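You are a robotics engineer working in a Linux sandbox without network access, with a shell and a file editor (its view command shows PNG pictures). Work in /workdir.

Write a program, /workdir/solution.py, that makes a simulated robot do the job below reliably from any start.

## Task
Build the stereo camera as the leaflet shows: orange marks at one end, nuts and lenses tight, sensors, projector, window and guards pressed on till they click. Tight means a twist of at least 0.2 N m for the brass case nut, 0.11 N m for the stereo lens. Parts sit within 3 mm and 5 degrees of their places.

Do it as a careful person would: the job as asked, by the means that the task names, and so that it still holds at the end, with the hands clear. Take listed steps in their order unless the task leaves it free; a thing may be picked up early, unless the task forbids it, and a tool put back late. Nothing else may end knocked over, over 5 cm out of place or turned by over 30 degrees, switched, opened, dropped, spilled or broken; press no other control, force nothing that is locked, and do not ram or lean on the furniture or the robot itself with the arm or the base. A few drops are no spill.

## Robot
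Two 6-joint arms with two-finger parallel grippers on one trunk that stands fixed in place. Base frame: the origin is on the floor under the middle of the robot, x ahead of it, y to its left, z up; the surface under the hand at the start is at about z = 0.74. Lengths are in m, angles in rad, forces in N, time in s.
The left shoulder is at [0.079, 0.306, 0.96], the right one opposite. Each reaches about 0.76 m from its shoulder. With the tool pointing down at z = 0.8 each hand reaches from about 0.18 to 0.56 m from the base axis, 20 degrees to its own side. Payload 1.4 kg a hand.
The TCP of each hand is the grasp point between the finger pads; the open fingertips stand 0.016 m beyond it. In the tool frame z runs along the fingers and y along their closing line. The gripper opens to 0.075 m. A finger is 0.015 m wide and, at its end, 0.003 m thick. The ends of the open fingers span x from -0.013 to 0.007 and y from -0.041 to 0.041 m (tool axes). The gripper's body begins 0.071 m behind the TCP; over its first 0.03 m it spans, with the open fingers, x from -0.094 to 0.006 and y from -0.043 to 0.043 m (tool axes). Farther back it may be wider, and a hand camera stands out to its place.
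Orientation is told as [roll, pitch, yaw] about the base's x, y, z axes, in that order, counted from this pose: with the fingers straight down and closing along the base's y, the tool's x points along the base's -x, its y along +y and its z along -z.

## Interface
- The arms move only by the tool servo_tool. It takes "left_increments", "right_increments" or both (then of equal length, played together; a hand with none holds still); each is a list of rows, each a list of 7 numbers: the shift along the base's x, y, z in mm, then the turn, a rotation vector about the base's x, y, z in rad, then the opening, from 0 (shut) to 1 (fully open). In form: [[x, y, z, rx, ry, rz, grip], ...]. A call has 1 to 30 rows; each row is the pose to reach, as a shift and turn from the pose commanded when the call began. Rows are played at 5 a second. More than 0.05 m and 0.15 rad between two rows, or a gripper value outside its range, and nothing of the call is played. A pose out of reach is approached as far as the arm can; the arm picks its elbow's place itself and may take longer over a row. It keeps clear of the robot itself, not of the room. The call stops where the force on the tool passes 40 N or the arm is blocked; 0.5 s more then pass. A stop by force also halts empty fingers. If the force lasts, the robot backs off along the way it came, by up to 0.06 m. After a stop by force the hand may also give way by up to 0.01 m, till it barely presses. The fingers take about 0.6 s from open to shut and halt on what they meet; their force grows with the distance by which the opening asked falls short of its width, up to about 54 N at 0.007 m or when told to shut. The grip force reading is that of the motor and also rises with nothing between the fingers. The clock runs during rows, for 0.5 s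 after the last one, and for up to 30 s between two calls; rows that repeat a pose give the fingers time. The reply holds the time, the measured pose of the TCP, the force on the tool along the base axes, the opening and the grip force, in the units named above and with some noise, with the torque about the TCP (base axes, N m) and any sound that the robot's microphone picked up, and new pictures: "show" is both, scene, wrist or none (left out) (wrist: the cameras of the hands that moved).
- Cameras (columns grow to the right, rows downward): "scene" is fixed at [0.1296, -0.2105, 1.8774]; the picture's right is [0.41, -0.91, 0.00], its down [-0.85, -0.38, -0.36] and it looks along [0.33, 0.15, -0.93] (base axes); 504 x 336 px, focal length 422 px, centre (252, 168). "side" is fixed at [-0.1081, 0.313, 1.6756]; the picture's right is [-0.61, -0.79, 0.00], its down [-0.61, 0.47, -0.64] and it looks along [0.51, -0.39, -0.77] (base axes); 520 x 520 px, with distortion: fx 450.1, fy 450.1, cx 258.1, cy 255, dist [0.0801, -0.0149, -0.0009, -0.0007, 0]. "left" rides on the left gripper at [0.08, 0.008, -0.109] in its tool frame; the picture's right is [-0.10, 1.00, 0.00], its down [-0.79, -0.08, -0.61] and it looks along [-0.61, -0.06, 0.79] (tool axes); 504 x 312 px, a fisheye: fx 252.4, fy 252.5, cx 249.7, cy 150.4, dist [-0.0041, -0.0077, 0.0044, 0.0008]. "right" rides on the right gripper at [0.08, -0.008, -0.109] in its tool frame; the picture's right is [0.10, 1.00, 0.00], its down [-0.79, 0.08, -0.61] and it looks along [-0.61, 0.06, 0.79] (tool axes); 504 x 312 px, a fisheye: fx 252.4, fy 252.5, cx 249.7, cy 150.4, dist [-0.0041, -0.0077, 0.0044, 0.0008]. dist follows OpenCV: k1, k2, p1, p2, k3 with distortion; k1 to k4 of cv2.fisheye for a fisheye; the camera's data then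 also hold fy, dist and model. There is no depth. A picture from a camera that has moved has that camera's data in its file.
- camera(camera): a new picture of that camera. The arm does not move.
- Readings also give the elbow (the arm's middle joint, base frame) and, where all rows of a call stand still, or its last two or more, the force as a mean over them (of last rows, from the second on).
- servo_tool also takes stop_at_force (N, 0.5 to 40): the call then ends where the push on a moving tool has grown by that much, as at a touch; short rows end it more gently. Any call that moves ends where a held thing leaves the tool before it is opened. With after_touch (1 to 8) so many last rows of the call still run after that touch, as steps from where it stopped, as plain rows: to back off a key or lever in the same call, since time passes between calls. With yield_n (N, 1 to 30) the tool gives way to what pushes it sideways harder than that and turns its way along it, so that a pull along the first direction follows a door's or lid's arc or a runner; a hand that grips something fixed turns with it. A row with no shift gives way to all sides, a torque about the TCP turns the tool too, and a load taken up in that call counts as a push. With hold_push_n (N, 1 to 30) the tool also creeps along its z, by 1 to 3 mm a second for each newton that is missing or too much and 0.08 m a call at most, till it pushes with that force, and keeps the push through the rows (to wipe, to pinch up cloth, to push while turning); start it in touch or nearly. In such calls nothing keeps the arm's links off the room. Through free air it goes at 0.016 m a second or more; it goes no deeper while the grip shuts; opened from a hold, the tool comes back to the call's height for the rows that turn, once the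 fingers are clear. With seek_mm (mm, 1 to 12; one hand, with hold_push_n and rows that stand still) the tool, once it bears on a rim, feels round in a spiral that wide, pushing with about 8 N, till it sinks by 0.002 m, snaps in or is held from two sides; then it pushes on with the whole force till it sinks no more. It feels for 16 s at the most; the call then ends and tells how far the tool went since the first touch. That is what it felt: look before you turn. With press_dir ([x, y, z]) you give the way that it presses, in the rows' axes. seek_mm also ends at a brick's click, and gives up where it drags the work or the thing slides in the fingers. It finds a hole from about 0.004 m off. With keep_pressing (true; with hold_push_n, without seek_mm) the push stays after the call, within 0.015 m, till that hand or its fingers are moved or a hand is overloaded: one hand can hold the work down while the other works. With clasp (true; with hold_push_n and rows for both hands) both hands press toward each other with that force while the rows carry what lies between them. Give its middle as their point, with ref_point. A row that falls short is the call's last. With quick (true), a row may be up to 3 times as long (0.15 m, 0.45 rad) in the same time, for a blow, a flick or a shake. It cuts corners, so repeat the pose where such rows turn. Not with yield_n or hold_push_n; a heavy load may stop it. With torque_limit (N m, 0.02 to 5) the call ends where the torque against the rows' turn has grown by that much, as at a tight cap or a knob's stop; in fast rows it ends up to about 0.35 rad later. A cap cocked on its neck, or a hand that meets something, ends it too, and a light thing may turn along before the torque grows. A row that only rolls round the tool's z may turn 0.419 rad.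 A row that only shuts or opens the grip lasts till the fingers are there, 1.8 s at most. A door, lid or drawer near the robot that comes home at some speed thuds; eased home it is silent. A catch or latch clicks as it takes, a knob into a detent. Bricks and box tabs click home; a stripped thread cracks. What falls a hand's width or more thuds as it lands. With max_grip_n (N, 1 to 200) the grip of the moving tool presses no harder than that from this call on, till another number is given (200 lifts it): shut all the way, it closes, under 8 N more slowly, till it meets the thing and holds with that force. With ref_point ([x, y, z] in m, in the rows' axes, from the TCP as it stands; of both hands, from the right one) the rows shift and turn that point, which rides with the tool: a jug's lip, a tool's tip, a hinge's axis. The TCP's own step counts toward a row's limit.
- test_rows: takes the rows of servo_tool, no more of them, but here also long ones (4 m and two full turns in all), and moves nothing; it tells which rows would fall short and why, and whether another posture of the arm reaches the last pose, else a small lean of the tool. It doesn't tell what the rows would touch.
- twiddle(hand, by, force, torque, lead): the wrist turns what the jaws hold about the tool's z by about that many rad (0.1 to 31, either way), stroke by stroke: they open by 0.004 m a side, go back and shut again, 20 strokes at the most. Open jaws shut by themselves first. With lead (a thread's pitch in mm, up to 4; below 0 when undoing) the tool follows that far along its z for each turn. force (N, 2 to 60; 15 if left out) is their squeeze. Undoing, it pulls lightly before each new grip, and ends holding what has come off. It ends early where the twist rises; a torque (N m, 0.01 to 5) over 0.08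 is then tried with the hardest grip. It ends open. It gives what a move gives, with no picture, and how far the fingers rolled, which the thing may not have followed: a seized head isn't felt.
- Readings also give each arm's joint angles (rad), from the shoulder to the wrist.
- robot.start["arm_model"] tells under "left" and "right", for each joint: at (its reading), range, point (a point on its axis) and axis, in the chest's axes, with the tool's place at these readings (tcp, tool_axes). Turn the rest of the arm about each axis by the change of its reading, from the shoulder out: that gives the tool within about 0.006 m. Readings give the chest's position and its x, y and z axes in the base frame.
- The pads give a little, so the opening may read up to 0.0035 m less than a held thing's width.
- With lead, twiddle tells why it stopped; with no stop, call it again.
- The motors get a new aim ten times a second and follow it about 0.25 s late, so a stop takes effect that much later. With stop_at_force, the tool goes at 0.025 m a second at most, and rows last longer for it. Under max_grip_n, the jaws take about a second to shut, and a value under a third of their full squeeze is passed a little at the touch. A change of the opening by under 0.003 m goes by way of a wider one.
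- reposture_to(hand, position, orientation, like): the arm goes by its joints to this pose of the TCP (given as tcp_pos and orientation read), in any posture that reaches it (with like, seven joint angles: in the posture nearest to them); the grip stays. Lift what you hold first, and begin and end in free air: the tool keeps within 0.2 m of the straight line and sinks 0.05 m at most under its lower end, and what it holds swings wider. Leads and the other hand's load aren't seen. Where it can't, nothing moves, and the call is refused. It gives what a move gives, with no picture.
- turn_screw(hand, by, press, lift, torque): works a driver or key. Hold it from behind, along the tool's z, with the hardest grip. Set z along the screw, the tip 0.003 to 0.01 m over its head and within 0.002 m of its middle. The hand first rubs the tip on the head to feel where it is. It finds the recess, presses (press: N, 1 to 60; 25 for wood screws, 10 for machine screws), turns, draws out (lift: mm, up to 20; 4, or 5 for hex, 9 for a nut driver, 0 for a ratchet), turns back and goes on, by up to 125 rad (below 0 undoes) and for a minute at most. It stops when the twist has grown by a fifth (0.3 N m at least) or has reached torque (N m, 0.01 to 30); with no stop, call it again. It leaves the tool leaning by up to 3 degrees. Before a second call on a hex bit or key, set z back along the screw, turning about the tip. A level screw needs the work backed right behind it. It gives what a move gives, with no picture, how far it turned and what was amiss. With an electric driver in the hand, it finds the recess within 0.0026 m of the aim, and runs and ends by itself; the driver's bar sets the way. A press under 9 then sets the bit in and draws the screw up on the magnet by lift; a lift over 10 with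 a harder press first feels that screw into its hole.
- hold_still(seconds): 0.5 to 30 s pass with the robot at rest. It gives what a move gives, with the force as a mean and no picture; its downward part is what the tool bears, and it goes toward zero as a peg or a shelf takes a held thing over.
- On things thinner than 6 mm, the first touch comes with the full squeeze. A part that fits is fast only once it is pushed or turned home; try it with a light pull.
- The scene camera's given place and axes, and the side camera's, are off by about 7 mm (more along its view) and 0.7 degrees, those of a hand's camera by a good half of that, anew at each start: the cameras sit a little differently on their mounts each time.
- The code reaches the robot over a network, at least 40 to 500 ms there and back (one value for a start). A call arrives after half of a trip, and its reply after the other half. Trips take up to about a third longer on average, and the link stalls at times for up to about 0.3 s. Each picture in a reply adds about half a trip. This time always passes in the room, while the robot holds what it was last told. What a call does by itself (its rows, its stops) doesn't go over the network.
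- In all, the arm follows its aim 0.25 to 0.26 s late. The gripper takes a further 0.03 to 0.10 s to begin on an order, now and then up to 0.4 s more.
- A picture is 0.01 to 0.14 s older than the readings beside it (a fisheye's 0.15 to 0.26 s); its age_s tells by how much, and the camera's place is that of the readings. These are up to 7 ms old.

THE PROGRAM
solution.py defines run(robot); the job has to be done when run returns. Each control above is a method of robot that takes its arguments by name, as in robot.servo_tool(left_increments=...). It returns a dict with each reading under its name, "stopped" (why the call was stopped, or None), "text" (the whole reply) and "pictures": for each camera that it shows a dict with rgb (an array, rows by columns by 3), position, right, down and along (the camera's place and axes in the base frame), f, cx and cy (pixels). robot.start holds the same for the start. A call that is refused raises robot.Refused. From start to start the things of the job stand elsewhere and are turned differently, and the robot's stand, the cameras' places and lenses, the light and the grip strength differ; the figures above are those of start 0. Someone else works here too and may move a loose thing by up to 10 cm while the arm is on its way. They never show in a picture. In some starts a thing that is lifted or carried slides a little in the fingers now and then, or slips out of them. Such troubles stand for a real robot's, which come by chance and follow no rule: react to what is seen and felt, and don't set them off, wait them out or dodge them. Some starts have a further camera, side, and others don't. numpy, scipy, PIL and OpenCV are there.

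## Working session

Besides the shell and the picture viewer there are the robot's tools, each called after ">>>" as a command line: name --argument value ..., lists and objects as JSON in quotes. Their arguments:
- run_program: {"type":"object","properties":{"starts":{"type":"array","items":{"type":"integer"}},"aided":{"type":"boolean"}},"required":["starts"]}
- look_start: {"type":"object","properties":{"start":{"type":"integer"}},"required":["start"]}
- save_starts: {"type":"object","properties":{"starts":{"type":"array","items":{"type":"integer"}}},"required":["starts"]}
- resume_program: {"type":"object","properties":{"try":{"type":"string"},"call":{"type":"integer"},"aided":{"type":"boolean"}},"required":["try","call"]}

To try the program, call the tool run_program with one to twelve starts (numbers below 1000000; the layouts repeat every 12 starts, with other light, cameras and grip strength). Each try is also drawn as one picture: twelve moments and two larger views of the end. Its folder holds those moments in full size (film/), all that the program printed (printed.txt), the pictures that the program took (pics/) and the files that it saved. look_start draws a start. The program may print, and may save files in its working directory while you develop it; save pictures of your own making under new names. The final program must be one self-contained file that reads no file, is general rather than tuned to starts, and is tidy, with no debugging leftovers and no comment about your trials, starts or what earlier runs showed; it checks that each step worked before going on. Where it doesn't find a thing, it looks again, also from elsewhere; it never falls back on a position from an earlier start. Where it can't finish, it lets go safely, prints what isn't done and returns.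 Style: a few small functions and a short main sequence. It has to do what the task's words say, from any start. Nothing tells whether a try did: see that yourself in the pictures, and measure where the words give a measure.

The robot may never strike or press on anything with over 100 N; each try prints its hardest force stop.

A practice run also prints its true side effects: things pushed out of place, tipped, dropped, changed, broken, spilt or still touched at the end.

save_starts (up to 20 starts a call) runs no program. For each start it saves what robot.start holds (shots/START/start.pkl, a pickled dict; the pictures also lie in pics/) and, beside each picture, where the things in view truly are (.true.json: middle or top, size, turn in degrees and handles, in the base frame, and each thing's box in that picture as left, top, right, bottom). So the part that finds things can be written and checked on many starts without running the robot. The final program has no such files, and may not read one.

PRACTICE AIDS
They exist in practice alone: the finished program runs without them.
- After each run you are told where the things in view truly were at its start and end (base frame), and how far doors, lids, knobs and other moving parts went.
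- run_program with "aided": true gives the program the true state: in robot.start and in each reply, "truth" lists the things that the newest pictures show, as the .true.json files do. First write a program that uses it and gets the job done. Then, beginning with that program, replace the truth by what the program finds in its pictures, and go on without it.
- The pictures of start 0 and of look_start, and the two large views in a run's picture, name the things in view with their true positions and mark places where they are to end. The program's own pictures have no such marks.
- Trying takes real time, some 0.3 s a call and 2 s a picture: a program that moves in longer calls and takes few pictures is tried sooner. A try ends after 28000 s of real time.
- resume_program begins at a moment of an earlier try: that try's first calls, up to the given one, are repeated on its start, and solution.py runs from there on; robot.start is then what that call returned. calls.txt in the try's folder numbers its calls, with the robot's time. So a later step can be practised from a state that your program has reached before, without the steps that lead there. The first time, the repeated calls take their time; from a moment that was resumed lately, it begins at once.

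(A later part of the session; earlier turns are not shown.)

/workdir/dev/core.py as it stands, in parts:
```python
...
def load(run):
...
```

```bash
cd /workdir; awk '{n=substr($1,2)+0} n>=134 && n<425' runs/017_start49/log.txt | grep -v "pick_up\|scan_long" | cut -c1-270
```

```text
#134 289s   look insert l(0.509 0.203 0.836 y-9 t22) lag[ 1.6 -1.6  3.8] F[-0.1 -0.2 -1.8] Mz0.00 w12.6 spacer B[-118.8 -1.1 74.3 y0.1 t0.3]T[-119 -2 74 y111 t0] pla89/402 boa70/96 pro94/108 sen96/100 spa*72/28
#136 292s   look try_entry l(0.512 0.200 0.829 y-9 t22) lag[-1.  -1.1 -3. ] F[0.3 0.2 1.6] Mz-0.06 w12.6 spacer B[-116.6 2.0 67.1 y0.1 t0.6]T[-117 1 67 y111 t0] pla89/403 boa89/126 pro91/106 sen97/105 spa*68/26
#141 298s   look try_entry l(0.509 0.199 0.821 y-9 t22) lag[ -8.7   1.5 -10. ] F[ 2.1 -0.3  1. ] Mz-0.03 w12.6 spacer B[-115.7 -0.7 59.0 y-0.0 t0.3]T[-116 -1 59 y111 t0] pla89/368 boa74/111 pro93/109 sen98/104 spa*71/29
#142 300s   look try_entry l(0.510 0.199 0.817 y-3 t21) lag[-7.1  0.5 -4.7] F[-1.8  0.9  0.4] Mz-0.02 w12.6 spacer B[-116.3 -0.4 55.3 y6.6 t0.5]T[-117 0 55 y118 t1] pla85/361 boa72/127 pro93/110 sen99/101 sen100/62 spa*83/34
#142 300s entry True [0. 0.]
#144 304s   look push_home l(0.510 0.199 0.780 y-3 t22) lag[-7.6  1.4 -7.3] F[-1.7  1.4  1.3] Mz-0.01 w12.6 spacer B[-116.1 -0.0 18.4 y6.6 t0.1]T[-116 0 19 y118 t0] pla88/263 boa62/136 pro93/99 sen92/110 sen100/41 nut92/78
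#145 305s home True 
#148 309s   look is_seated l(0.507 0.200 0.826 y-3 t22) lag[ 2.1 -1.1  3.4] F[-0.5 -0.6 -1.4] Mz0.03 w29.4 spacer B[-116.2 -0.0 18.4 y6.6 t1.1]T[-116 0 19 y118 t0] pla86/344 boa83/118 pro95/109 sen96/98 spa84/48
#148 309s SEATED True spacer B[-116.2 -0.0 18.4 y6.6 t1.1]T[-116 0 19 y118 t0]
#148 309s PICK spacer B[-279.1 -113.3 0.3 y81.2 t0.0]T[-279 -112 0 y57 t0] left merit 0.87 grip x0
#156 324s picked l(0.391 0.359 0.802 y12 t28) lag[ 1.6 -0.2  1.9] F[ 0.  -0.5 -1.6] Mz0.02 w12.9 spacer B[-279.5 -114.6 38.6 y50.9 t1.0]T[-280 -114 38 y57 t1]
#157 329s   look insert l(0.515 -0.024 0.846 y-39 t30) lag[-0.6 -2.7 -3. ] F[-2.3  1.6  0.1] Mz0.02 w12.9 spacer B[112.8 3.8 83.3 y0.8 t1.0]T[112 4 83 y7 t1] pla94/176 boa86/24 win79/58 sen86/74 spa*56/25
#159 332s   look try_entry l(0.514 -0.027 0.832 y-39 t30) lag[-2.2 -1.5 -4.6] F[-1.   0.6  0.7] Mz0.03 w12.9 spacer B[115.1 3.0 69.0 y0.5 t0.2]T[114 3 68 y6 t1] pla91/176 boa!52/16 win86/64 sen97/102 spa*57/26
#161 335s   look try_entry l(0.510 -0.027 0.821 y-40 t29) lag[-10.8   5.5 -14.1] F[-0.7 -0.6  2. ] Mz-0.02 w12.9 spacer B[115.7 -1.0 57.3 y-0.2 t0.5]T[115 0 57 y6 t1] pla95/180 boa77/49 pro86/31 win77/58 sen96/113 spa*61/28
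#161 335s entry True [0. 0.]
#163 339s   look push_home l(0.511 -0.027 0.782 y-40 t30) lag[ -8.1   5.4 -12.1] F[-1.3  0.2  1.2] Mz0.02 w12.9 spacer B[115.7 -0.5 18.9 y-0.2 t0.8]T[115 0 19 y6 t1] pla96/131 boa!47/48 gua96/155 pro84/123 win72/57 sen94/111 spa*64/23
#164 340s home True 
#167 344s   look is_seated l(0.509 -0.027 0.828 y-40 t30) lag[ 1.5 -0.7  4.2] F[-0.5  0.6 -0.8] Mz0.00 w29.9 spacer B[116.7 0.6 19.1 y-0.2 t1.8]T[116 1 19 y6 t0] pla89/141 boa78/32 win89/68 sen94/106 spa85/53
#167 344s SEATED True spacer B[116.7 0.6 19.1 y-0.2 t1.8]T[116 1 19 y6 t0]
#167 344s PICK shell B[348.1 140.6 -0.1 y-95.9 t0.0]T[346 141 0 y-96 t0] right merit 0.73 grip x0
#176 365s picked r(0.651 -0.263 0.798 y-5 t49) lag[16.3  1.3 32.7] F[-0.2  0.3 -3.8] Mz0.00 w55.6 shell B[347.7 138.1 33.2 y-96.1 t0.6]T[346 139 30 y-96 t1]
#178 374s   look insert r(0.518 0.073 0.838 y90 t49) lag[ 4.6  8.8 19.4] F[-2.5 -1.7 -2.7] Mz0.00 w55.6 shell B[1.8 1.8 72.7 y-0.5 t0.2]T[2 3 70 y0 t0] she*88/22
#180 376s   look try_entry r(0.519 0.075 0.806 y90 t49) lag[ 4.5  7.6 17.2] F[ 1.1  0.7 -2.1] Mz-0.02 w55.6 shell B[-0.4 2.5 40.7 y-0.3 t0.3]T[0 3 38 y0 t0] she*79/19
#182 380s   look try_entry r(0.516 0.074 0.796 y91 t49) lag[-1.3  0.5  2. ] F[ 1.3  1.  -1.4] Mz-0.14 w55.6 shell B[1.0 -0.4 30.9 y-0.2 t0.4]T[1 0 28 y0 t1] she*75/18
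#182 380s entry True [0. 0.]
#184 383s   look push_home r(0.517 0.075 0.780 y91 t49) lag[1.2 1.5 2.6] F[-1.5 -0.8 -0.1] Mz0.02 w55.6 shell B[0.2 0.2 15.1 y-0.1 t0.3]T[0 0 14 y0 t0] she*!71/17
#185 384s home True 
#188 389s   look is_seated r(0.515 0.074 0.825 y91 t49) lag[1.1 0.8 6.5] F[-0.5  0.  -1.6] Mz0.01 w72.9 shell B[-0.2 0.0 15.4 y0.0 t0.2]T[-1 0 14 y0 t0] pla!41/9 she76/282
#188 389s SEATED True shell B[-0.2 0.0 15.4 y0.0 t0.2]T[-1 0 14 y0 t0]
#188 389s PICK nut B[-257.0 -67.1 0.5 y86.0 t0.0]T[-257 -66 0 y7 t0] left merit 0.60 grip x0
#197 409s picked l(0.438 0.336 0.796 y6 t21) lag[2.1 0.4 4.1] F[ 0.7  1.  -1.3] Mz-0.02 w22.9 nut B[-255.2 -68.2 36.8 y35.7 t0.6]T[-255 -67 36 y7 t1]
#198 413s   look insert l(0.509 0.204 0.846 y-29 t22) lag[ 0.8 -1.5 -0.4] F[-1.  -0.3  0. ] Mz0.01 w22.9 nut B[-117.5 0.6 86.0 y0.7 t0.1]T[-118 1 85 y-28 t0] pla93/263 she95/543 nut*94/63
#200 416s   look try_entry l(0.510 0.203 0.826 y-29 t22) lag[-0.5 -1.1 -2.5] F[-0.6 -0.3  1.4] Mz0.03 w22.9 nut B[-116.8 1.3 66.1 y0.4 t0.1]T[-117 2 65 y-28 t0] pla89/265 she97/469 nut*86/57
#203 420s   look try_entry l(0.508 0.202 0.819 y-29 t22) lag[ -9.6   0.5 -10. ] F[0.3 0.3 1. ] Mz0.00 w22.9 nut B[-116.0 -0.5 58.9 y-0.2 t0.1]T[-116 0 58 y-28 t1] pla89/266 she94/415 nut*90/60
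#204 422s   look try_entry l(0.508 0.202 0.816 y-23 t22) lag[-7.9  0.5 -5.5] F[1.4 0.6 0.3] Mz-0.05 w22.9 nut B[-116.1 -0.3 55.9 y6.2 t0.4]T[-117 0 55 y-22 t0] pla92/269 she95/438 nut*91/61
#204 422s entry True [0. 0.]
#206 425s   look push_home l(0.508 0.202 0.810 y-23 t22) lag[-7.6  1.6 -8.6] F[-2.5 -0.3  1.9] Mz0.03 w22.9 nut B[-116.0 0.5 50.1 y6.2 t0.3]T[-116 0 50 y-22 t0] pla95/272 she93/421 nut*87/59
#207 426s home True 
#210 431s   look is_seated l(0.508 0.202 0.856 y-23 t21) lag[0.4 0.1 4.1] F[ 0.  -1.1 -1.1] Mz-0.03 w39.8 nut B[-115.8 0.6 49.8 y6.2 t0.4]T[-116 0 50 y-22 t0] pla96/256 she95/538 nut95/82
#210 431s SEATED True nut B[-115.8 0.6 49.8 y6.2 t0.4]T[-116 0 50 y-22 t0]
#211 436s   look tighten l(0.515 0.193 0.853 y67 t15) lag[-0.4  0.7 -1.7] F[-3.1  0.8  0.2] Mz0.00 w32.7 nut B[-116.4 -0.2 50.7 y6.2 t0.4]T[-116 0 50 y-22 t0] pla89/34 she85/227 nut100/93
#212 438s   look tighten l(0.513 0.193 0.816 y67 t15) lag[-0.3  0.5 -4.2] F[ 0.5 -0.4  0.6] Mz-0.05 w32.7 nut B[-116.5 -0.3 50.7 y6.2 t0.6]T[-116 0 50 y-22 t0] pla92/44 she78/196 nut99/95
#217 450s   look tighten l(0.514 0.198 0.813 y68 t15) lag[-0.7 -1.  -1.3] F[-0.7  1.1 -0.5] Mz-0.03 w32.5 nut B[-116.5 -0.1 50.2 y6.2 t0.6]T[-116 0 49 y174 t0] pla100/45 she78/193 nut96/92
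#223 464s   look tighten l(0.515 0.198 0.813 y68 t15) lag[-0.4 -1.7 -1.8] F[-3.3  1.7 -0.3] Mz0.00 w33.3 nut B[-116.6 -0.3 49.5 y6.2 t0.5]T[-116 0 49 y9 t0] pla96/43 she75/182 nut99/93
#229 478s   look tighten l(0.514 0.198 0.812 y68 t15) lag[-0.7 -1.  -1.7] F[-2.1  0.4  0.8] Mz0.03 w33.4 nut B[-116.7 -0.2 48.9 y6.2 t0.5]T[-116 0 49 y-156 t0] pla100/45 she75/184 nut94/93
#234 490s   look tighten l(0.513 0.197 0.811 y68 t15) lag[ 1.2 -0.4 -1.4] F[-3.9  1.8  0.5] Mz-0.02 w32.8 nut B[-117.0 -0.2 48.4 y6.2 t0.5]T[-116 0 48 y39 t0] pla98/46 she77/190 nut95/94
#239 502s   look tighten l(0.514 0.197 0.811 y67 t15) lag[-0.8 -0.8 -1.4] F[-3.2  0.9  0.9] Mz0.01 w33.2 nut B[-116.9 0.1 47.9 y6.2 t0.6]T[-116 0 48 y-126 t0] pla98/44 she74/183 nut92/94
#244 514s   look tighten l(0.515 0.197 0.811 y68 t15) lag[-0.6 -1.  -2.5] F[-6.2  2.2  0. ] Mz-0.02 w33.3 nut B[-117.0 0.1 47.3 y6.2 t0.5]T[-116 0 47 y69 t0] pla98/44 she76/186 nut90/90
#249 527s   look tighten l(0.515 0.197 0.810 y68 t15) lag[-0.9 -0.4 -2.1] F[-2.5  1.  -0.6] Mz-0.05 w32.7 nut B[-117.2 0.0 46.8 y6.2 t0.5]T[-116 0 47 y-96 t0] pla87/40 she76/186 nut85/85
#254 539s   look tighten l(0.514 0.197 0.810 y68 t15) lag[-0.1 -0.6 -2.3] F[-3.6  1.   0.5] Mz0.00 w33.6 nut B[-117.2 0.1 46.3 y6.2 t0.5]T[-116 0 46 y98 t0] pla100/46 she74/181 nut86/85
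#259 552s   look tighten l(0.514 0.198 0.808 y68 t15) lag[-0.2 -1.  -1.1] F[-2.7  1.6  0.4] Mz-0.02 w33.1 nut B[-117.3 0.2 45.8 y6.3 t0.6]T[-116 0 46 y-67 t0] pla93/43 she75/185 nut84/86
#264 564s   look tighten l(0.515 0.198 0.808 y68 t15) lag[-1.2 -1.2 -1.6] F[-0.2  0.3  0.2] Mz-0.01 w32.5 nut B[-117.4 0.2 45.2 y6.3 t0.6]T[-116 0 45 y128 t0] pla98/44 she76/187 nut86/83
#270 578s   look tighten l(0.515 0.198 0.808 y68 t15) lag[-1.  -0.7 -2.1] F[-1.   0.1 -0.1] Mz-0.03 w33.5 nut B[-117.4 0.2 44.7 y6.3 t0.6]T[-116 0 45 y-38 t0] pla100/46 she76/190 nut88/79
#275 590s   look tighten l(0.514 0.198 0.807 y68 t15) lag[ 0.3 -1.3 -1.5] F[-3.6  0.7 -0.2] Mz-0.02 w33.4 nut B[-117.4 0.3 44.3 y6.3 t0.7]T[-116 0 44 y158 t0] pla100/47 she73/185 nut89/77
#280 602s   look tighten l(0.515 0.197 0.807 y67 t15) lag[-0.7 -0.3 -1.4] F[-4.7  1.6  0.3] Mz-0.03 w32.9 nut B[-117.5 0.4 43.9 y6.3 t0.7]T[-116 0 44 y-7 t0] pla98/47 she74/189 nut87/73
#285 615s   look tighten l(0.515 0.198 0.807 y68 t15) lag[-0.6 -0.4 -2.1] F[-3.4  1.1 -0.3] Mz0.02 w33.5 nut B[-117.5 0.6 43.8 y6.3 t0.7]T[-116 1 44 y-61 t0] pla98/46 she77/194 nut94/72
#291 626s TIGHT nut B[-117.5 0.6 43.8 y6.3 t0.7]T[-116 1 44 y-62 t0] [0.0, -0.05, 0.01, 0.02, 0.04, -0.02, -0.03, -0.02, -0.02, 0.07, 0.05, -0.1, 0.0, -0.02, 0.04, 0.07, 0.01, 0.03, 0.03, 0.0, 0.05, 0.04, 0.02, -0.02, 0.02, 0.05, 0.07, -0.05, 0.01, -0.01, 0.01, 0.02, -0
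#291 626s PICK nut B[-379.7 -182.7 0.5 y78.5 t0.0]T[-379 -183 0 y-6 t0] left merit 0.85 grip x0
#299 644s picked l(0.321 0.455 0.798 y29 t28) lag[2.3 1.9 2.6] F[-0.2 -0.5 -2.2] Mz0.02 w22.4 nut B[-378.5 -184.6 38.4 y68.5 t0.5]T[-378 -185 37 y-6 t1]
#300 650s   look insert l(0.515 -0.026 0.846 y-39 t29) lag[-1.3 -1.9  0.3] F[-3.5  2.1 -0.9] Mz0.04 w22.4 nut B[113.6 3.0 85.9 y0.7 t0.6]T[113 2 85 y-74 t0] pla89/62 she93/218 win86/61 nut*97/68
#302 652s   look try_entry l(0.513 -0.026 0.827 y-39 t29) lag[-0.  -2.3 -2.5] F[ 1.3 -0.6  0.3] Mz0.01 w22.4 nut B[114.2 0.9 66.7 y0.5 t0.4]T[114 0 66 y-74 t0] pla95/74 she84/216 win88/65 nut*96/66
#305 657s   look try_entry l(0.512 -0.028 0.813 y-39 t28) lag[-9.6  4.7 -9.4] F[ 5.4 -4.1  0.5] Mz0.02 w22.4 nut B[115.8 -0.4 52.9 y-0.1 t0.5]T[115 -1 52 y-74 t1] pla99/66 she75/196 win73/57 nut*93/65
#305 657s entry True [0. 0.]
#306 659s   look push_home l(0.512 -0.028 0.811 y-39 t28) lag[ -8.4   4.4 -12.9] F[ 1.3 -1.1  2.7] Mz0.03 w22.4 nut B[116.0 0.3 50.3 y-0.0 t0.2]T[116 -1 50 y-74 t0] pla97/62 she74/190 win76/59 nut*90/63
#307 660s home True 
#310 664s   look is_seated l(0.512 -0.028 0.854 y-39 t28) lag[-0.3  0.3  6.1] F[ 1.1 -0.1 -0.7] Mz-0.02 w39.3 nut B[116.2 0.2 50.2 y-0.0 t0.1]T[116 -1 50 y-74 t0] pla100/46 she93/195 win86/59 nut97/87
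#310 664s SEATED True nut B[116.2 0.2 50.2 y-0.0 t0.1]T[116 -1 50 y-74 t0]
#312 676s   look tighten r(0.521 -0.044 0.852 y104 t29) lag[-0.4  1.4 -1.3] F[-4.5 -0.7 -0.7] Mz-0.01 w33.1 nut B[115.8 -0.3 50.7 y-0.0 t0.3]T[116 -1 50 y-74 t0] pla73/93 she97/285 win80/57 nut99/96
#313 678s   look tighten r(0.519 -0.041 0.810 y105 t29) lag[0.4 1.5 2.2] F[3.6 2.1 0.5] Mz-0.03 w33.1 nut B[115.7 -0.4 50.7 y-0.0 t0.3]T[116 -1 50 y-74 t0] pla81/134 she88/147 win70/55 nut94/103
#318 689s   look tighten r(0.518 -0.038 0.813 y105 t29) lag[ 0.5 -0.5 -1.4] F[-4.5 -0.6  0. ] Mz0.00 w32.7 nut B[115.6 -0.5 50.4 y-0.0 t0.2]T[116 -1 50 y137 t0] pla81/130 she93/156 win70/54 nut96/97
#323 701s   look tighten r(0.519 -0.039 0.814 y105 t29) lag[-0.7  0.5 -2.6] F[-4.3 -1.3  0. ] Mz0.02 w33.4 nut B[115.4 -0.3 49.8 y-0.0 t0.2]T[116 0 49 y-13 t0] pla80/130 she92/171 win71/55 nut88/90
#328 713s   look tighten r(0.518 -0.038 0.812 y105 t29) lag[ 0.4  0.1 -1.2] F[-5.1 -2.2 -1.7] Mz-0.01 w33.4 nut B[115.3 -0.3 49.4 y-0.0 t0.2]T[116 0 49 y-163 t0] pla84/133 she93/168 win71/57 nut91/94
#333 725s   look tighten r(0.519 -0.038 0.813 y105 t29) lag[ 0.1 -0.3 -2.8] F[-4.5 -1.   0.2] Mz-0.02 w32.7 nut B[115.2 -0.5 48.8 y-0.0 t0.2]T[116 0 48 y47 t0] pla86/136 she95/175 win72/58 nut83/85
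#338 737s   look tighten r(0.518 -0.037 0.812 y105 t29) lag[ 0.  -0.5 -2.4] F[-4.8 -1.1 -0.3] Mz-0.01 w33.2 nut B[115.2 -0.8 48.3 y-0.1 t0.3]T[116 0 48 y-103 t0] pla81/128 she94/173 win68/53 nut87/88
#343 748s   look tighten r(0.518 -0.037 0.812 y105 t29) lag[-0.4 -1.  -3.2] F[-3.6 -0.8 -1.2] Mz0.01 w33.1 nut B[114.9 -0.8 47.7 y-0.1 t0.4]T[116 0 47 y107 t0] pla76/121 she92/171 win70/56 nut91/92
#348 760s   look tighten r(0.519 -0.037 0.810 y105 t29) lag[ 0.2 -1.1 -2.1] F[-2.9 -0.9  0.1] Mz-0.01 w32.7 nut B[114.7 -0.8 47.2 y-0.1 t0.4]T[116 -1 47 y-43 t0] pla84/136 she90/171 win69/55 nut95/94
#353 772s   look tighten r(0.519 -0.037 0.810 y105 t29) lag[-0.5 -0.2 -2.5] F[-4.4 -1.9 -0.9] Mz-0.03 w33.4 nut B[114.5 -0.8 46.7 y-0.1 t0.3]T[116 0 47 y167 t0] pla83/131 she92/183 win69/54 nut90/91
#358 784s   look tighten r(0.519 -0.037 0.808 y105 t29) lag[-0.8 -0.5 -1. ] F[-3.  -1.  -0.6] Mz-0.04 w33.7 nut B[114.4 -0.9 46.2 y-0.1 t0.4]T[116 0 46 y17 t0] pla85/138 she94/186 win69/53 nut88/90
#363 796s   look tighten r(0.518 -0.036 0.809 y105 t29) lag[-0.2 -0.7 -2.7] F[-4.  -0.8 -0.7] Mz-0.05 w32.8 nut B[114.4 -0.9 45.6 y-0.1 t0.4]T[116 0 46 y-133 t0] pla78/124 she92/176 win66/50 nut89/97
#368 808s   look tighten r(0.518 -0.036 0.809 y105 t29) lag[-0.  -0.7 -3.2] F[-4.3 -1.   0.1] Mz-0.06 w33.4 nut B[114.3 -0.9 45.2 y-0.1 t0.4]T[116 0 45 y76 t0] pla80/127 she93/186 win69/53 nut96/107
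#373 820s   look tighten r(0.518 -0.036 0.808 y105 t29) lag[-0.2 -1.1 -2.1] F[-2.3 -0.3  0.3] Mz-0.03 w33.1 nut B[114.2 -0.9 44.8 y-0.1 t0.4]T[116 0 45 y-74 t0] pla79/130 she95/181 win67/51 nut90/92
#378 832s   look tighten r(0.518 -0.036 0.807 y105 t29) lag[ 0.4 -1.2 -2.3] F[-4.5 -0.8 -0.4] Mz-0.01 w32.7 nut B[114.1 -1.0 44.3 y-0.1 t0.3]T[116 -1 45 y136 t0] pla82/131 she89/168 win69/52 nut86/83
#383 844s   look tighten r(0.517 -0.037 0.805 y105 t29) lag[ 0.6 -0.1 -0.8] F[-6.  -1.9 -0.2] Mz0.00 w33.2 nut B[114.0 -0.8 43.8 y-0.1 t0.3]T[116 0 44 y-13 t0] pla81/129 she85/158 win70/53 nut86/83
#388 856s   look tighten r(0.518 -0.036 0.807 y105 t29) lag[ 0.  -0.8 -2.4] F[-4.1 -0.5  0. ] Mz-0.05 w33.3 nut B[114.0 -1.0 43.5 y-0.1 t0.3]T[116 0 44 y-113 t0] pla81/134 she93/181 win71/53 nut92/71
#390 860s    !! stopped in row 10 (right hand): the held thing left the tool; the commanded pose is now the measured one stopped in row 10 (right hand): the held thing left the tool; the commanded pose is now the measured one
#393 868s   look tighten r(0.508 -0.027 0.810 y106 t30) lag[ 9.2 -9.3 -5.2] F[-3.5  1.3  0.5] Mz-0.03 w33.0 nut B[114.1 -1.1 43.3 y-0.1 t0.4]T[116 0 44 y-113 t0] pla85/124 she91/187 win70/47 nut91/61
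#398 876s    !! stopped in row 5 (right hand): the held thing left the tool; the commanded pose is now the measured one stopped in row 5 (right hand): the held thing left the tool; the commanded pose is now the measured one
#400 880s   look tighten r(0.518 -0.036 0.806 y105 t29) lag[-0.7 -0.8 -2.4] F[-3.3 -0.9 -0.6] Mz0.00 w33.0 nut B[113.7 -0.5 43.4 y-0.1 t0.4]T[116 0 44 y-157 t0] pla78/129 she92/173 win68/50 nut88/66
#403 887s    !! stopped in row 7 (right hand): the held thing left the tool; the commanded pose is now the measured one stopped in row 7 (right hand): the held thing left the tool; the commanded pose is now the measured one
#405 892s   look tighten r(0.515 -0.034 0.808 y106 t28) lag[ 3.6 -2.7 -4.1] F[11.7  3.1 -0.1] Mz-0.02 w33.1 nut B[113.7 -0.7 43.6 y-0.1 t0.4]T[116 0 44 y-157 t0] pla82/129 she92/167 win67/51 nut93/67
#408 897s    !! stopped in row 12 (right hand): the held thing left the tool; the commanded pose is now the measured one stopped in row 12 (right hand): the held thing left the tool; the commanded pose is now the measured one
#411 905s   look tighten r(0.499 -0.024 0.810 y107 t31) lag[ 18.3 -11.4  -4.7] F[-4.3  0.3  1.6] Mz0.01 w32.8 nut B[114.0 -0.9 43.5 y-0.1 t0.4]T[116 0 44 y-157 t0] pla84/113 she93/198 win69/53 nut89/62
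#415 910s    !! stopped in row 4 (right hand): the held thing left the tool; the commanded pose is now the measured one stopped in row 4 (right hand): the held thing left the tool; the commanded pose is now the measured one
#418 919s   look tighten r(0.543 -0.052 0.805 y104 t26) lag[-22.8  12.5  -1.2] F[-2.  -4.  -1.5] Mz0.05 w32.9 nut B[114.1 -1.2 43.9 y-0.1 t0.5]T[116 -1 44 y-157 t0] pla84/127 she90/269 gua89/31 win81/54 nut90/27
#421 923s <#421 the fingers didn't close on the nut>
```

```bash
cd /workdir; cat > dev/calls.py <<'E'
import sys,pickle,glob,numpy as np
np.set_printoptions(precision=2,suppress=True,linewidth=200)
L=pickle.load(open(glob.glob(f'/workdir/runs/{sys.argv[1]}*')[0]+'/log.pkl','rb'))
for i in range(int(sys.argv[2]),min(len(L),int(sys.argv[3]))):
    n,k,o,notes=L[i]
    h='left' if 'left_increments' in k else 'right'
    if n!='servo_tool': print(i,n,k);continue
    r=np.array(k[h+'_increments'])
    print(i,h[0],len(r),r[-1].round(2),{a:b for a,b in k.items() if 'incr' not in a and a!='show'},np.array(o[h+'_tcp_pos'])*1000,'F',o[h+'_wrist_force'],'M',o[h+'_wrist_torque'],'w',round(o[h+'_gripper_width']*1000,1),'g',o[h+'_grasp_force'],o.get('heard') or '',(o['stopped'] or '')[:60], *(['J',o[h+'_joint angles']] if len(sys.argv)>4 else []))
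E
python dev/calls.py 017_start49 270 292; python dev/calls.py 017_start49 378 412;  python dev/calls.py 017_start50 10 20 j; python dev/calls.py 017_start48 21 31 j
```

```text
270 l 15 [ 2.62 -9.26 -0.52 -0.12  0.06  2.88  0.44] {'quick': True, 'max_grip_n': 200} [528.2 193.1 810.5] F [-1.0, 0.1, -0.1] M [-0.05, 0.02, -0.03] w 33.5 g 0.1  
271 l 1 [-0.  0.  0.  0. -0. -0.  0.] {'max_grip_n': 50} [528.  193.3 810.5] F [-2.3, 1.9, 0.6] M [-0.06, 0.0, -0.03] w 22.6 g 51.8  
272 l 13 [-10.17   3.78  -5.71   0.06  -0.01  -1.45   0.  ] {} [524.4 194.4 810.7] F [-2.0, 0.1, 1.4] M [-0.14, 0.04, 0.03] w 22.6 g 51.7  
273 l 13 [ 5.13  7.64 -0.09  0.04 -0.02 -1.43  0.  ] {} [524.7 199.6 809.9] F [4.0, -1.8, 0.9] M [0.01, -0.14, 0.08] w 22.6 g 52.3  
274 l 1 [ 2.55 -4.34  7.39 -0.02 -0.01  0.    0.  ] {} [524.  198.7 809.7] F [-10.1, 0.3, -0.2] M [0.0, -0.23, -0.02] w 22.6 g 52.3  
275 l 15 [ 2.49 -7.07 -2.09 -0.12  0.07  2.87  0.44] {'quick': True, 'max_grip_n': 200} [526.9 193.7 809.4] F [-3.6, 0.7, -0.2] M [-0.05, 0.0, -0.02] w 33.4 g 0.0  
276 l 1 [-0.  0. -0.  0. -0. -0.  0.] {'max_grip_n': 50} [527.9 193.5 809.2] F [-2.7, 0.8, 0.9] M [-0.07, -0.05, -0.02] w 23.1 g 52.8  
277 l 13 [-9.86  3.75 -5.47  0.06 -0.01 -1.44  0.  ] {} [524.4 194.5 809.6] F [3.6, -1.0, 2.7] M [-0.04, 0.01, 0.03] w 23.1 g 52.0  
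278 l 13 [ 5.01  7.88 -0.27  0.04 -0.02 -1.44  0.  ] {} [524.2 199.7 808.2] F [-3.3, 0.6, 1.1] M [0.08, 0.15, 0.08] w 23.1 g 51.8  
279 l 1 [ 1.81 -4.47  6.11 -0.01 -0.01  0.    0.  ] {} [524.3 198.8 808.9] F [-2.3, 0.1, -0.2] M [-0.06, -0.08, 0.0] w 23.1 g 52.5  
280 l 15 [ 3.17 -7.29 -0.81 -0.12  0.07  2.88  0.44] {'quick': True, 'max_grip_n': 200} [528.  192.6 808.9] F [-4.7, 1.6, 0.3] M [-0.05, 0.0, -0.03] w 32.9 g 0.0  
281 l 1 [ 0.  0.  0.  0. -0. -0.  0.] {'max_grip_n': 50} [528.1 192.9 809.1] F [0.6, -0.3, 0.5] M [0.05, 0.19, -0.04] w 22.1 g 51.6  
282 l 13 [-9.88  4.59 -5.51  0.06 -0.01 -1.44  0.  ] {} [525.6 194.2 809.4] F [3.6, -0.1, 1.4] M [0.02, 0.11, 0.51] w 22.8 g 51.9  
283 l 13 [ 5.09  7.89 -0.22  0.04 -0.02 -1.44  0.  ] {} [524.9 202.1 808.6] F [-2.9, -1.2, 0.6] M [0.05, 0.05, 0.39] w 22.5 g 52.0  
284 l 1 [ 2.17 -2.75  7.1  -0.02 -0.01  0.05  0.  ] {} [525.3 201.7 809.2] F [1.4, -1.2, -1.0] M [0.02, 0.0, -0.03] w 22.5 g 51.8  
285 l 15 [ 2.81 -9.11 -1.78 -0.12  0.07  2.83  0.44] {'quick': True, 'max_grip_n': 200} [528.1 193.3 809.1] F [-3.4, 1.1, -0.3] M [-0.01, -0.01, 0.02] w 33.5 g 0.1  
286 l 1 [ 0.  0.  0.  0. -0. -0.  0.] {'max_grip_n': 50} [528.5 193.  809.3] F [0.0, 1.0, 0.5] M [-0.01, -0.11, -0.02] w 22.8 g 51.7  
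287 l 13 [-9.79  3.31 -5.16  0.06 -0.01 -1.44  0.  ] {} [525.5 194.1 809.2] F [1.5, -0.6, 2.6] M [-0.04, 0.02, 0.52] w 22.8 g 51.9  
288 l 13 [ 4.98  8.28 -0.31  0.04 -0.02 -1.44  0.  ] {} [524.9 202.1 808.1] F [-4.4, -0.7, 1.8] M [-0.04, -0.16, 0.36] w 22.3 g 51.8  
289 l 1 [ 2.03 -2.47  6.73 -0.01 -0.01  0.04  0.  ] {} [525.  202.1 808.5] F [-8.3, 1.9, 0.5] M [-0.02, -0.2, 0.08] w 22.3 g 51.7  
290 l 2 [ 0.   -0.    0.   -0.    0.   -0.    0.44] {'max_grip_n': 200} [525.3 201.3 809. ] F [0.1, -1.2, 0.1] M [0.01, 0.05, 0.0] w 33.3 g 0.1  
291 l 6 [ 0.47 -0.74 50.85 -0.    0.   -0.    0.44] {} [524.8 201.2 854.2] F [-0.2, 0.4, -1.6] M [-0.02, -0.01, -0.02] w 33.3 g 0.0  
378 r 14 [12.25 -5.12  2.02 -0.03 -0.17  2.61  0.44] {'quick': True, 'max_grip_n': 200} [529.9 -31.8 812.8] F [-4.5, -0.8, -0.4] M [-0.07, -0.01, -0.01] w 32.7 g 0.0  
379 r 1 [ 0. -0.  0.  0.  0.  0.  0.] {'max_grip_n': 50} [530.9 -31.7 813.2] F [3.0, 1.5, 0.5] M [0.01, -0.1, -0.07] w 22.2 g 51.9  
380 r 12 [-16.22  -6.09  -8.63  -0.01   0.1   -1.29   0.  ] {} [522.9 -34.2 812.3] F [0.2, -0.4, 1.4] M [-0.12, -0.08, 0.06] w 22.2 g 51.9  
381 r 12 [-2.2  14.39 -2.77 -0.    0.08 -1.32  0.  ] {} [517.7 -27.6 807.5] F [-3.5, -3.8, 0.6] M [0.15, -0.11, 0.03] w 22.2 g 51.6  
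382 r 1 [ 6.   -3.05  8.54 -0.01 -0.02 -0.01  0.  ] {} [518.6 -28.5 807.9] F [-4.7, -3.2, -0.3] M [0.0, -0.11, 0.0] w 22.2 g 51.9  
383 r 14 [12.54 -5.04  2.49 -0.03 -0.17  2.62  0.44] {'quick': True, 'max_grip_n': 200} [529.8 -32.7 810.9] F [-6.0, -1.9, -0.2] M [0.01, 0.0, 0.0] w 33.2 g 0.2  
384 r 1 [0. 0. 0. 0. 0. 0. 0.] {'max_grip_n': 50} [530.3 -31.9 811.6] F [-3.3, -1.8, 0.7] M [0.01, -0.08, 0.01] w 22.4 g 51.9  
385 r 12 [-16.47  -6.1   -8.75  -0.01   0.1   -1.29   0.  ] {} [522.3 -34.4 810.9] F [1.0, 0.9, 1.7] M [0.04, -0.07, 0.15] w 22.4 g 51.9  
386 r 12 [-1.91 14.29 -2.78 -0.    0.08 -1.32  0.  ] {} [514.4 -25.3 806.3] F [-3.3, -3.8, -0.4] M [0.03, 0.06, 0.5] w 22.4 g 52.4  
387 r 1 [ 2.43 -0.73  8.02 -0.01 -0.01  0.04  0.  ] {} [514.8 -25.7 806.6] F [-9.4, -6.9, 0.5] M [0.1, -0.05, 0.0] w 22.4 g 51.8  
388 r 14 [15.9  -6.98  3.   -0.   -0.17  2.57  0.44] {'quick': True, 'max_grip_n': 200} [530.3 -31.5 812. ] F [-4.1, -0.5, 0.0] M [-0.01, -0.04, -0.05] w 33.3 g 0.0  
389 r 1 [ 0. -0. -0.  0.  0. -0.  0.] {'max_grip_n': 50} [530.4 -31.1 811.3] F [3.2, 0.9, 0.6] M [-0.19, 0.16, -0.01] w 22.4 g 52.2  
390 r 12 [-16.81  -6.62  -8.76  -0.01   0.1   -1.29   0.  ] {} [536.5 -21.  821.5] F [-0.3, 0.8, 0.6] M [-0.02, -0.09, -0.07] w 0.0 g 35.8  stopped in row 10 (right hand): the held thing left the tool
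391 r 14 [-24.71  -3.61 -23.2    0.02   0.23  -1.56   0.  ] {} [523.9 -18.2 811.8] F [-2.8, -1.9, 2.1] M [-0.03, -0.02, 0.07] w 0.0 g 35.9  
392 r 2 [12.74  6.76 14.14  0.07 -0.06 -0.01  0.  ] {} [525.3 -18.3 810.2] F [-9.7, -7.5, -0.1] M [-0.07, -0.03, -0.03] w 0.0 g 35.8  
393 r 14 [  6.51 -16.42  -3.04  -0.1   -0.25   2.6    0.44] {'quick': True, 'max_grip_n': 200} [521.8 -25.  814.6] F [-3.5, 1.3, 0.5] M [0.08, 0.1, -0.03] w 33.0 g 0.3  
394 r 3 [ 7.68 -8.05 -1.9  -0.   -0.   -0.01  0.44] {} [534.2 -42.5 808. ] F [-3.7, -1.8, -0.3] M [0.01, -0.01, -0.03] w 33.0 g 0.0  
395 r 2 [-1.41  4.68  0.13  0.   -0.    0.    0.44] {} [534.2 -39.9 807.6] F [-2.9, -1.7, -0.4] M [0.07, -0.01, 0.06] w 33.0 g 0.1  
396 r 1 [ 0. -0.  0.  0. -0.  0.  0.] {'max_grip_n': 50} [532.6 -40.6 807. ] F [2.6, 1.1, 1.8] M [0.06, -0.05, -0.05] w 22.5 g 52.2  
397 r 12 [-23.5   -1.66  -6.97  -0.02   0.09  -1.28   0.  ] {} [511.2 -40.4 806.1] F [-0.3, -0.4, 3.5] M [0.02, -0.14, 0.06] w 22.0 g 51.8  
398 r 12 [-2.1  14.49 -2.5   0.    0.08 -1.32  0.  ] {} [499.7 -38.2 805.8] F [3.5, 3.7, -0.2] M [-0.04, 0.02, -0.1] w 0.0 g 39.7  stopped in row 5 (right hand): the held thing left the tool;
399 r 1 [-0.01 -0.03  0.02 -0.    0.    0.    0.  ] {} [499.7 -38.2 805.5] F [3.3, 1.4, -0.3] M [-0.03, 0.04, 0.01] w 0.0 g 40.3  
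400 r 15 [30.3   5.77  3.24  0.06 -0.15  1.63  0.44] {'quick': True, 'max_grip_n': 200} [530.7 -31.7 811.5] F [-3.3, -0.9, -0.6] M [-0.01, -0.03, 0.0] w 33.0 g 0.1  
401 r 1 [0. 0. 0. 0. 0. 0. 0.] {'max_grip_n': 50} [530.8 -31.4 810.9] F [-3.0, -1.9, 0.3] M [0.07, -0.12, -0.08] w 22.5 g 51.9  
402 r 12 [-15.36  -6.23  -7.97  -0.01   0.1   -1.29   0.  ] {} [527.1 -31.4 810.5] F [0.0, -2.3, 0.2] M [0.03, 0.09, 0.45] w 22.5 g 52.1  
403 r 12 [-2.21 14.39 -2.87 -0.    0.08 -1.32  0.  ] {} [535.9 -31.7 815. ] F [2.1, 1.1, 1.2] M [-0.07, 0.07, -0.12] w 0.1 g 39.8  stopped in row 7 (right hand): the held thing left the tool;
404 r 1 [-0.01 -0.03  0.02 -0.    0.    0.    0.  ] {} [535.3 -30.7 815.4] F [0.1, -0.2, -0.9] M [-0.03, -0.07, -0.08] w 0.1 g 39.9  
405 r 14 [-5.14 -0.25 -5.78 -0.11 -0.09  1.97  0.44] {'quick': True, 'max_grip_n': 200} [527.2 -29.3 813.3] F [11.7, 3.1, -0.1] M [-0.06, 0.05, -0.02] w 33.1 g 0.1  
406 r 2 [ 3.07 -2.88 -1.03  0.    0.   -0.01  0.44] {} [528.9 -32.2 812.4] F [-3.9, -1.2, -0.1] M [0.02, -0.04, -0.03] w 33.1 g 0.0  
407 r 1 [0. 0. 0. 0. 0. 0. 0.] {'max_grip_n': 50} [530.5 -31.6 812.8] F [3.9, 2.1, 1.5] M [-0.01, 0.19, -0.02] w 22.6 g 51.6  
408 r 12 [-19.83  -3.51  -6.67  -0.02   0.1   -1.28   0.  ] {} [534.8 -20.8 823.7] F [-0.4, -0.1, 0.1] M [0.06, -0.11, -0.06] w 0.0 g 39.9  stopped in row 12 (right hand): the held thing left the tool
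409 r 13 [-22.68  -3.46 -25.2    0.01   0.21  -1.39   0.  ] {} [523.2 -16.8 811.9] F [-2.5, -1.9, 1.5] M [0.04, 0.02, 0.06] w 0.0 g 40.2  
410 r 2 [11.91  7.94 14.59  0.07 -0.06  0.    0.  ] {} [524.6 -16.7 809.6] F [-9.1, -6.3, -1.2] M [0.03, -0.13, -0.05] w 0.0 g 40.2  
411 r 14 [  6.97 -16.97  -3.51  -0.11  -0.25   2.6    0.44] {'quick': True, 'max_grip_n': 200} [512.7 -21.9 814.3] F [-4.3, 0.3, 1.6] M [0.02, 0.09, 0.01] w 32.8 g 0.2  
10 r 10 [ 93.66  68.79 -33.79   0.01  -0.11  -0.39   1.  ] {} [ 395.3 -157.   857.5] F [-1.6, -1.1, 0.0] M [-0.01, 0.02, 0.02] w 75.2 g 0.1   J [0.419, 0.297, 0.0, 1.984, 0.508, 1.662, 0.225]
11 r 12 [-128.45 -256.15   59.28    0.05    0.31   -0.69    1.  ] {} [ 266.9 -411.3  915.6] F [0.4, 1.3, -1.0] M [-0.04, -0.01, -0.06] w 75.2 g 0.0   J [-0.489, 0.007, 0.0, 2.07, 1.009, 1.583, 0.019]
12 l 18 [ 223.11 -362.28    8.78   -0.03   -0.2    -0.77    1.  ] {} [484.5  60.7 893.3] F [5.6, -3.5, -1.8] M [0.09, 0.11, 0.01] w 75.1 g 0.0   J [0.497, 1.187, 0.0, 0.309, 1.539, 1.587, 0.239]
13 l 4 [ 0.97 -0.52 12.22 -0.01 -0.02  0.    1.  ] {} [491.4  56.6 922.1] F [2.0, -1.2, -0.5] M [0.03, 0.06, -0.02] w 75.1 g 0.1   J [0.497, 1.138, 0.0, 0.284, 1.536, 1.585, 0.234]
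14 l 10 [-0.  0. -0.  0.  0.  0.  1.] {} [491.3  57.8 923.6] F [-0.7, -0.2, 0.1] M [0.04, 0.03, 0.05] w 75.1 g 0.1   J [0.496, 1.086, 0.0, 0.382, 1.482, 1.585, 0.23]
15 l 8 [ -1.32  -1.43 -12.42   0.01   0.02  -0.     1.  ] {} [488.4  56.9 901.4] F [5.1, -4.1, -0.3] M [0.1, 0.13, 0.03] w 75.1 g 0.0   J [0.499, 1.166, 0.0, 0.318, 1.52, 1.585, 0.237]
16 l 4 [ 0.97 -0.53 12.22 -0.01 -0.02  0.    1.  ] {} [488.7  54.5 922.1] F [2.4, -0.3, -1.4] M [-0.01, 0.07, -0.08] w 75.1 g 0.0   J [0.504, 1.124, 0.0, 0.311, 1.525, 1.583, 0.237]
17 l 10 [ 0.  0. -0.  0.  0.  0.  1.] {} [489.3  56.1 920.2] F [5.0, -2.9, 0.8] M [0.04, 0.09, 0.03] w 75.1 g 0.1   J [0.499, 1.105, 0.0, 0.361, 1.497, 1.581, 0.236]
18 l 8 [ 0.95  0.6  -8.81  0.01  0.01 -0.    1.  ] {} [488.4  57.4 901.4] F [5.3, -3.9, -1.6] M [0.08, 0.05, 0.03] w 75.1 g 0.2   J [0.501, 1.162, 0.0, 0.325, 1.515, 1.588, 0.236]
19 l 4 [ 0.97 -0.53 12.22 -0.01 -0.02  0.    1.  ] {} [492.6  56.4 923.3] F [-3.2, 1.4, -1.3] M [0.01, -0.04, 0.02] w 75.1 g 0.0   J [0.497, 1.115, 0.0, 0.326, 1.508, 1.585, 0.234]
21 r 10 [-193.24 -117.37  -26.77   -0.04   -0.1    -0.5     1.  ] {} [ 282.8 -426.5  919.3] F [1.6, 0.5, 1.0] M [0.03, 0.0, -0.02] w 74.9 g 0.0   J [-0.524, 0.038, 0.0, 2.018, 0.983, 1.555, -0.012]
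22 l 16 [ 232.62 -265.43    4.94    0.01   -0.08   -0.9     1.  ] {} [547.  139.6 934.8] F [-11.4, 4.5, -3.7] M [-0.22, -0.56, 0.03] w 74.8 g 0.1   J [0.312, 1.047, 0.0, 0.417, 1.386, 1.546, -0.031]
23 l 11 [ 64.36 136.14  12.59  -0.06  -0.17   0.4    1.  ] {} [593.8 278.8 943. ] F [-7.9, -0.2, -2.1] M [0.0, -0.05, -0.06] w 74.8 g 0.0   J [0.026, 1.073, 0.0, 0.346, 1.339, 1.548, 0.075]
24 l 19 [-26.59 117.43  -0.12  -0.19   0.09   1.2    1.  ] {} [584.9 401.8 952.3] F [-11.5, -2.2, -3.7] M [0.14, -0.5, 0.02] w 74.8 g 0.0   J [-0.229, 1.026, 0.0, 0.403, 1.396, 1.676, 1.031]
25 l 4 [ 0.26  0.06 11.68  0.01 -0.02  0.    1.  ] {} [588.3 402.6 954.3] F [5.3, 1.1, -1.2] M [0.13, -0.51, -0.02] w 74.8 g 0.1   J [-0.23, 1.04, 0.0, 0.372, 1.398, 1.67, 1.031]
26 l 10 [-0.  0. -0.  0.  0.  0.  1.] {} [577.9 401.6 950.6] F [10.8, 2.2, -0.8] M [0.02, -0.21, 0.01] w 74.8 g 0.0   J [-0.234, 1.018, 0.0, 0.421, 1.414, 1.669, 1.03]
27 l 10 [-7.7  -1.51 -9.34 -0.01  0.06  0.    1.  ] {} [591.7 403.6 952.6] F [-3.2, -1.5, -2.7] M [0.22, -0.93, 0.01] w 74.8 g 0.1   J [-0.227, 1.051, 0.0, 0.361, 1.393, 1.686, 1.042]
28 l 4 [ 0.4   0.09 11.89  0.01 -0.02 -0.    1.  ] {} [595.2 404.2 960.6] F [-0.4, 0.3, -2.6] M [0.25, -1.01, 0.01] w 74.8 g 0.0   J [-0.229, 1.054, 0.0, 0.325, 1.396, 1.681, 1.035]
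29 l 10 [ 0. -0. -0.  0. -0. -0.  1.] {} [583.2 401.5 957.9] F [5.7, 2.1, 0.0] M [0.15, -0.61, -0.03] w 74.8 g 0.2   J [-0.229, 1.021, 0.0, 0.389, 1.412, 1.677, 1.037]
30 l 13 [-13.46  -3.65 -18.69  -0.02   0.09  -0.     1.  ] {} [580.6 401.5 940.5] F [7.3, 3.9, -0.9] M [0.1, -0.74, -0.09] w 74.8 g 0.0   J [-0.202, 1.042, 0.0, 0.41, 1.41, 1.766, 1.052]
```

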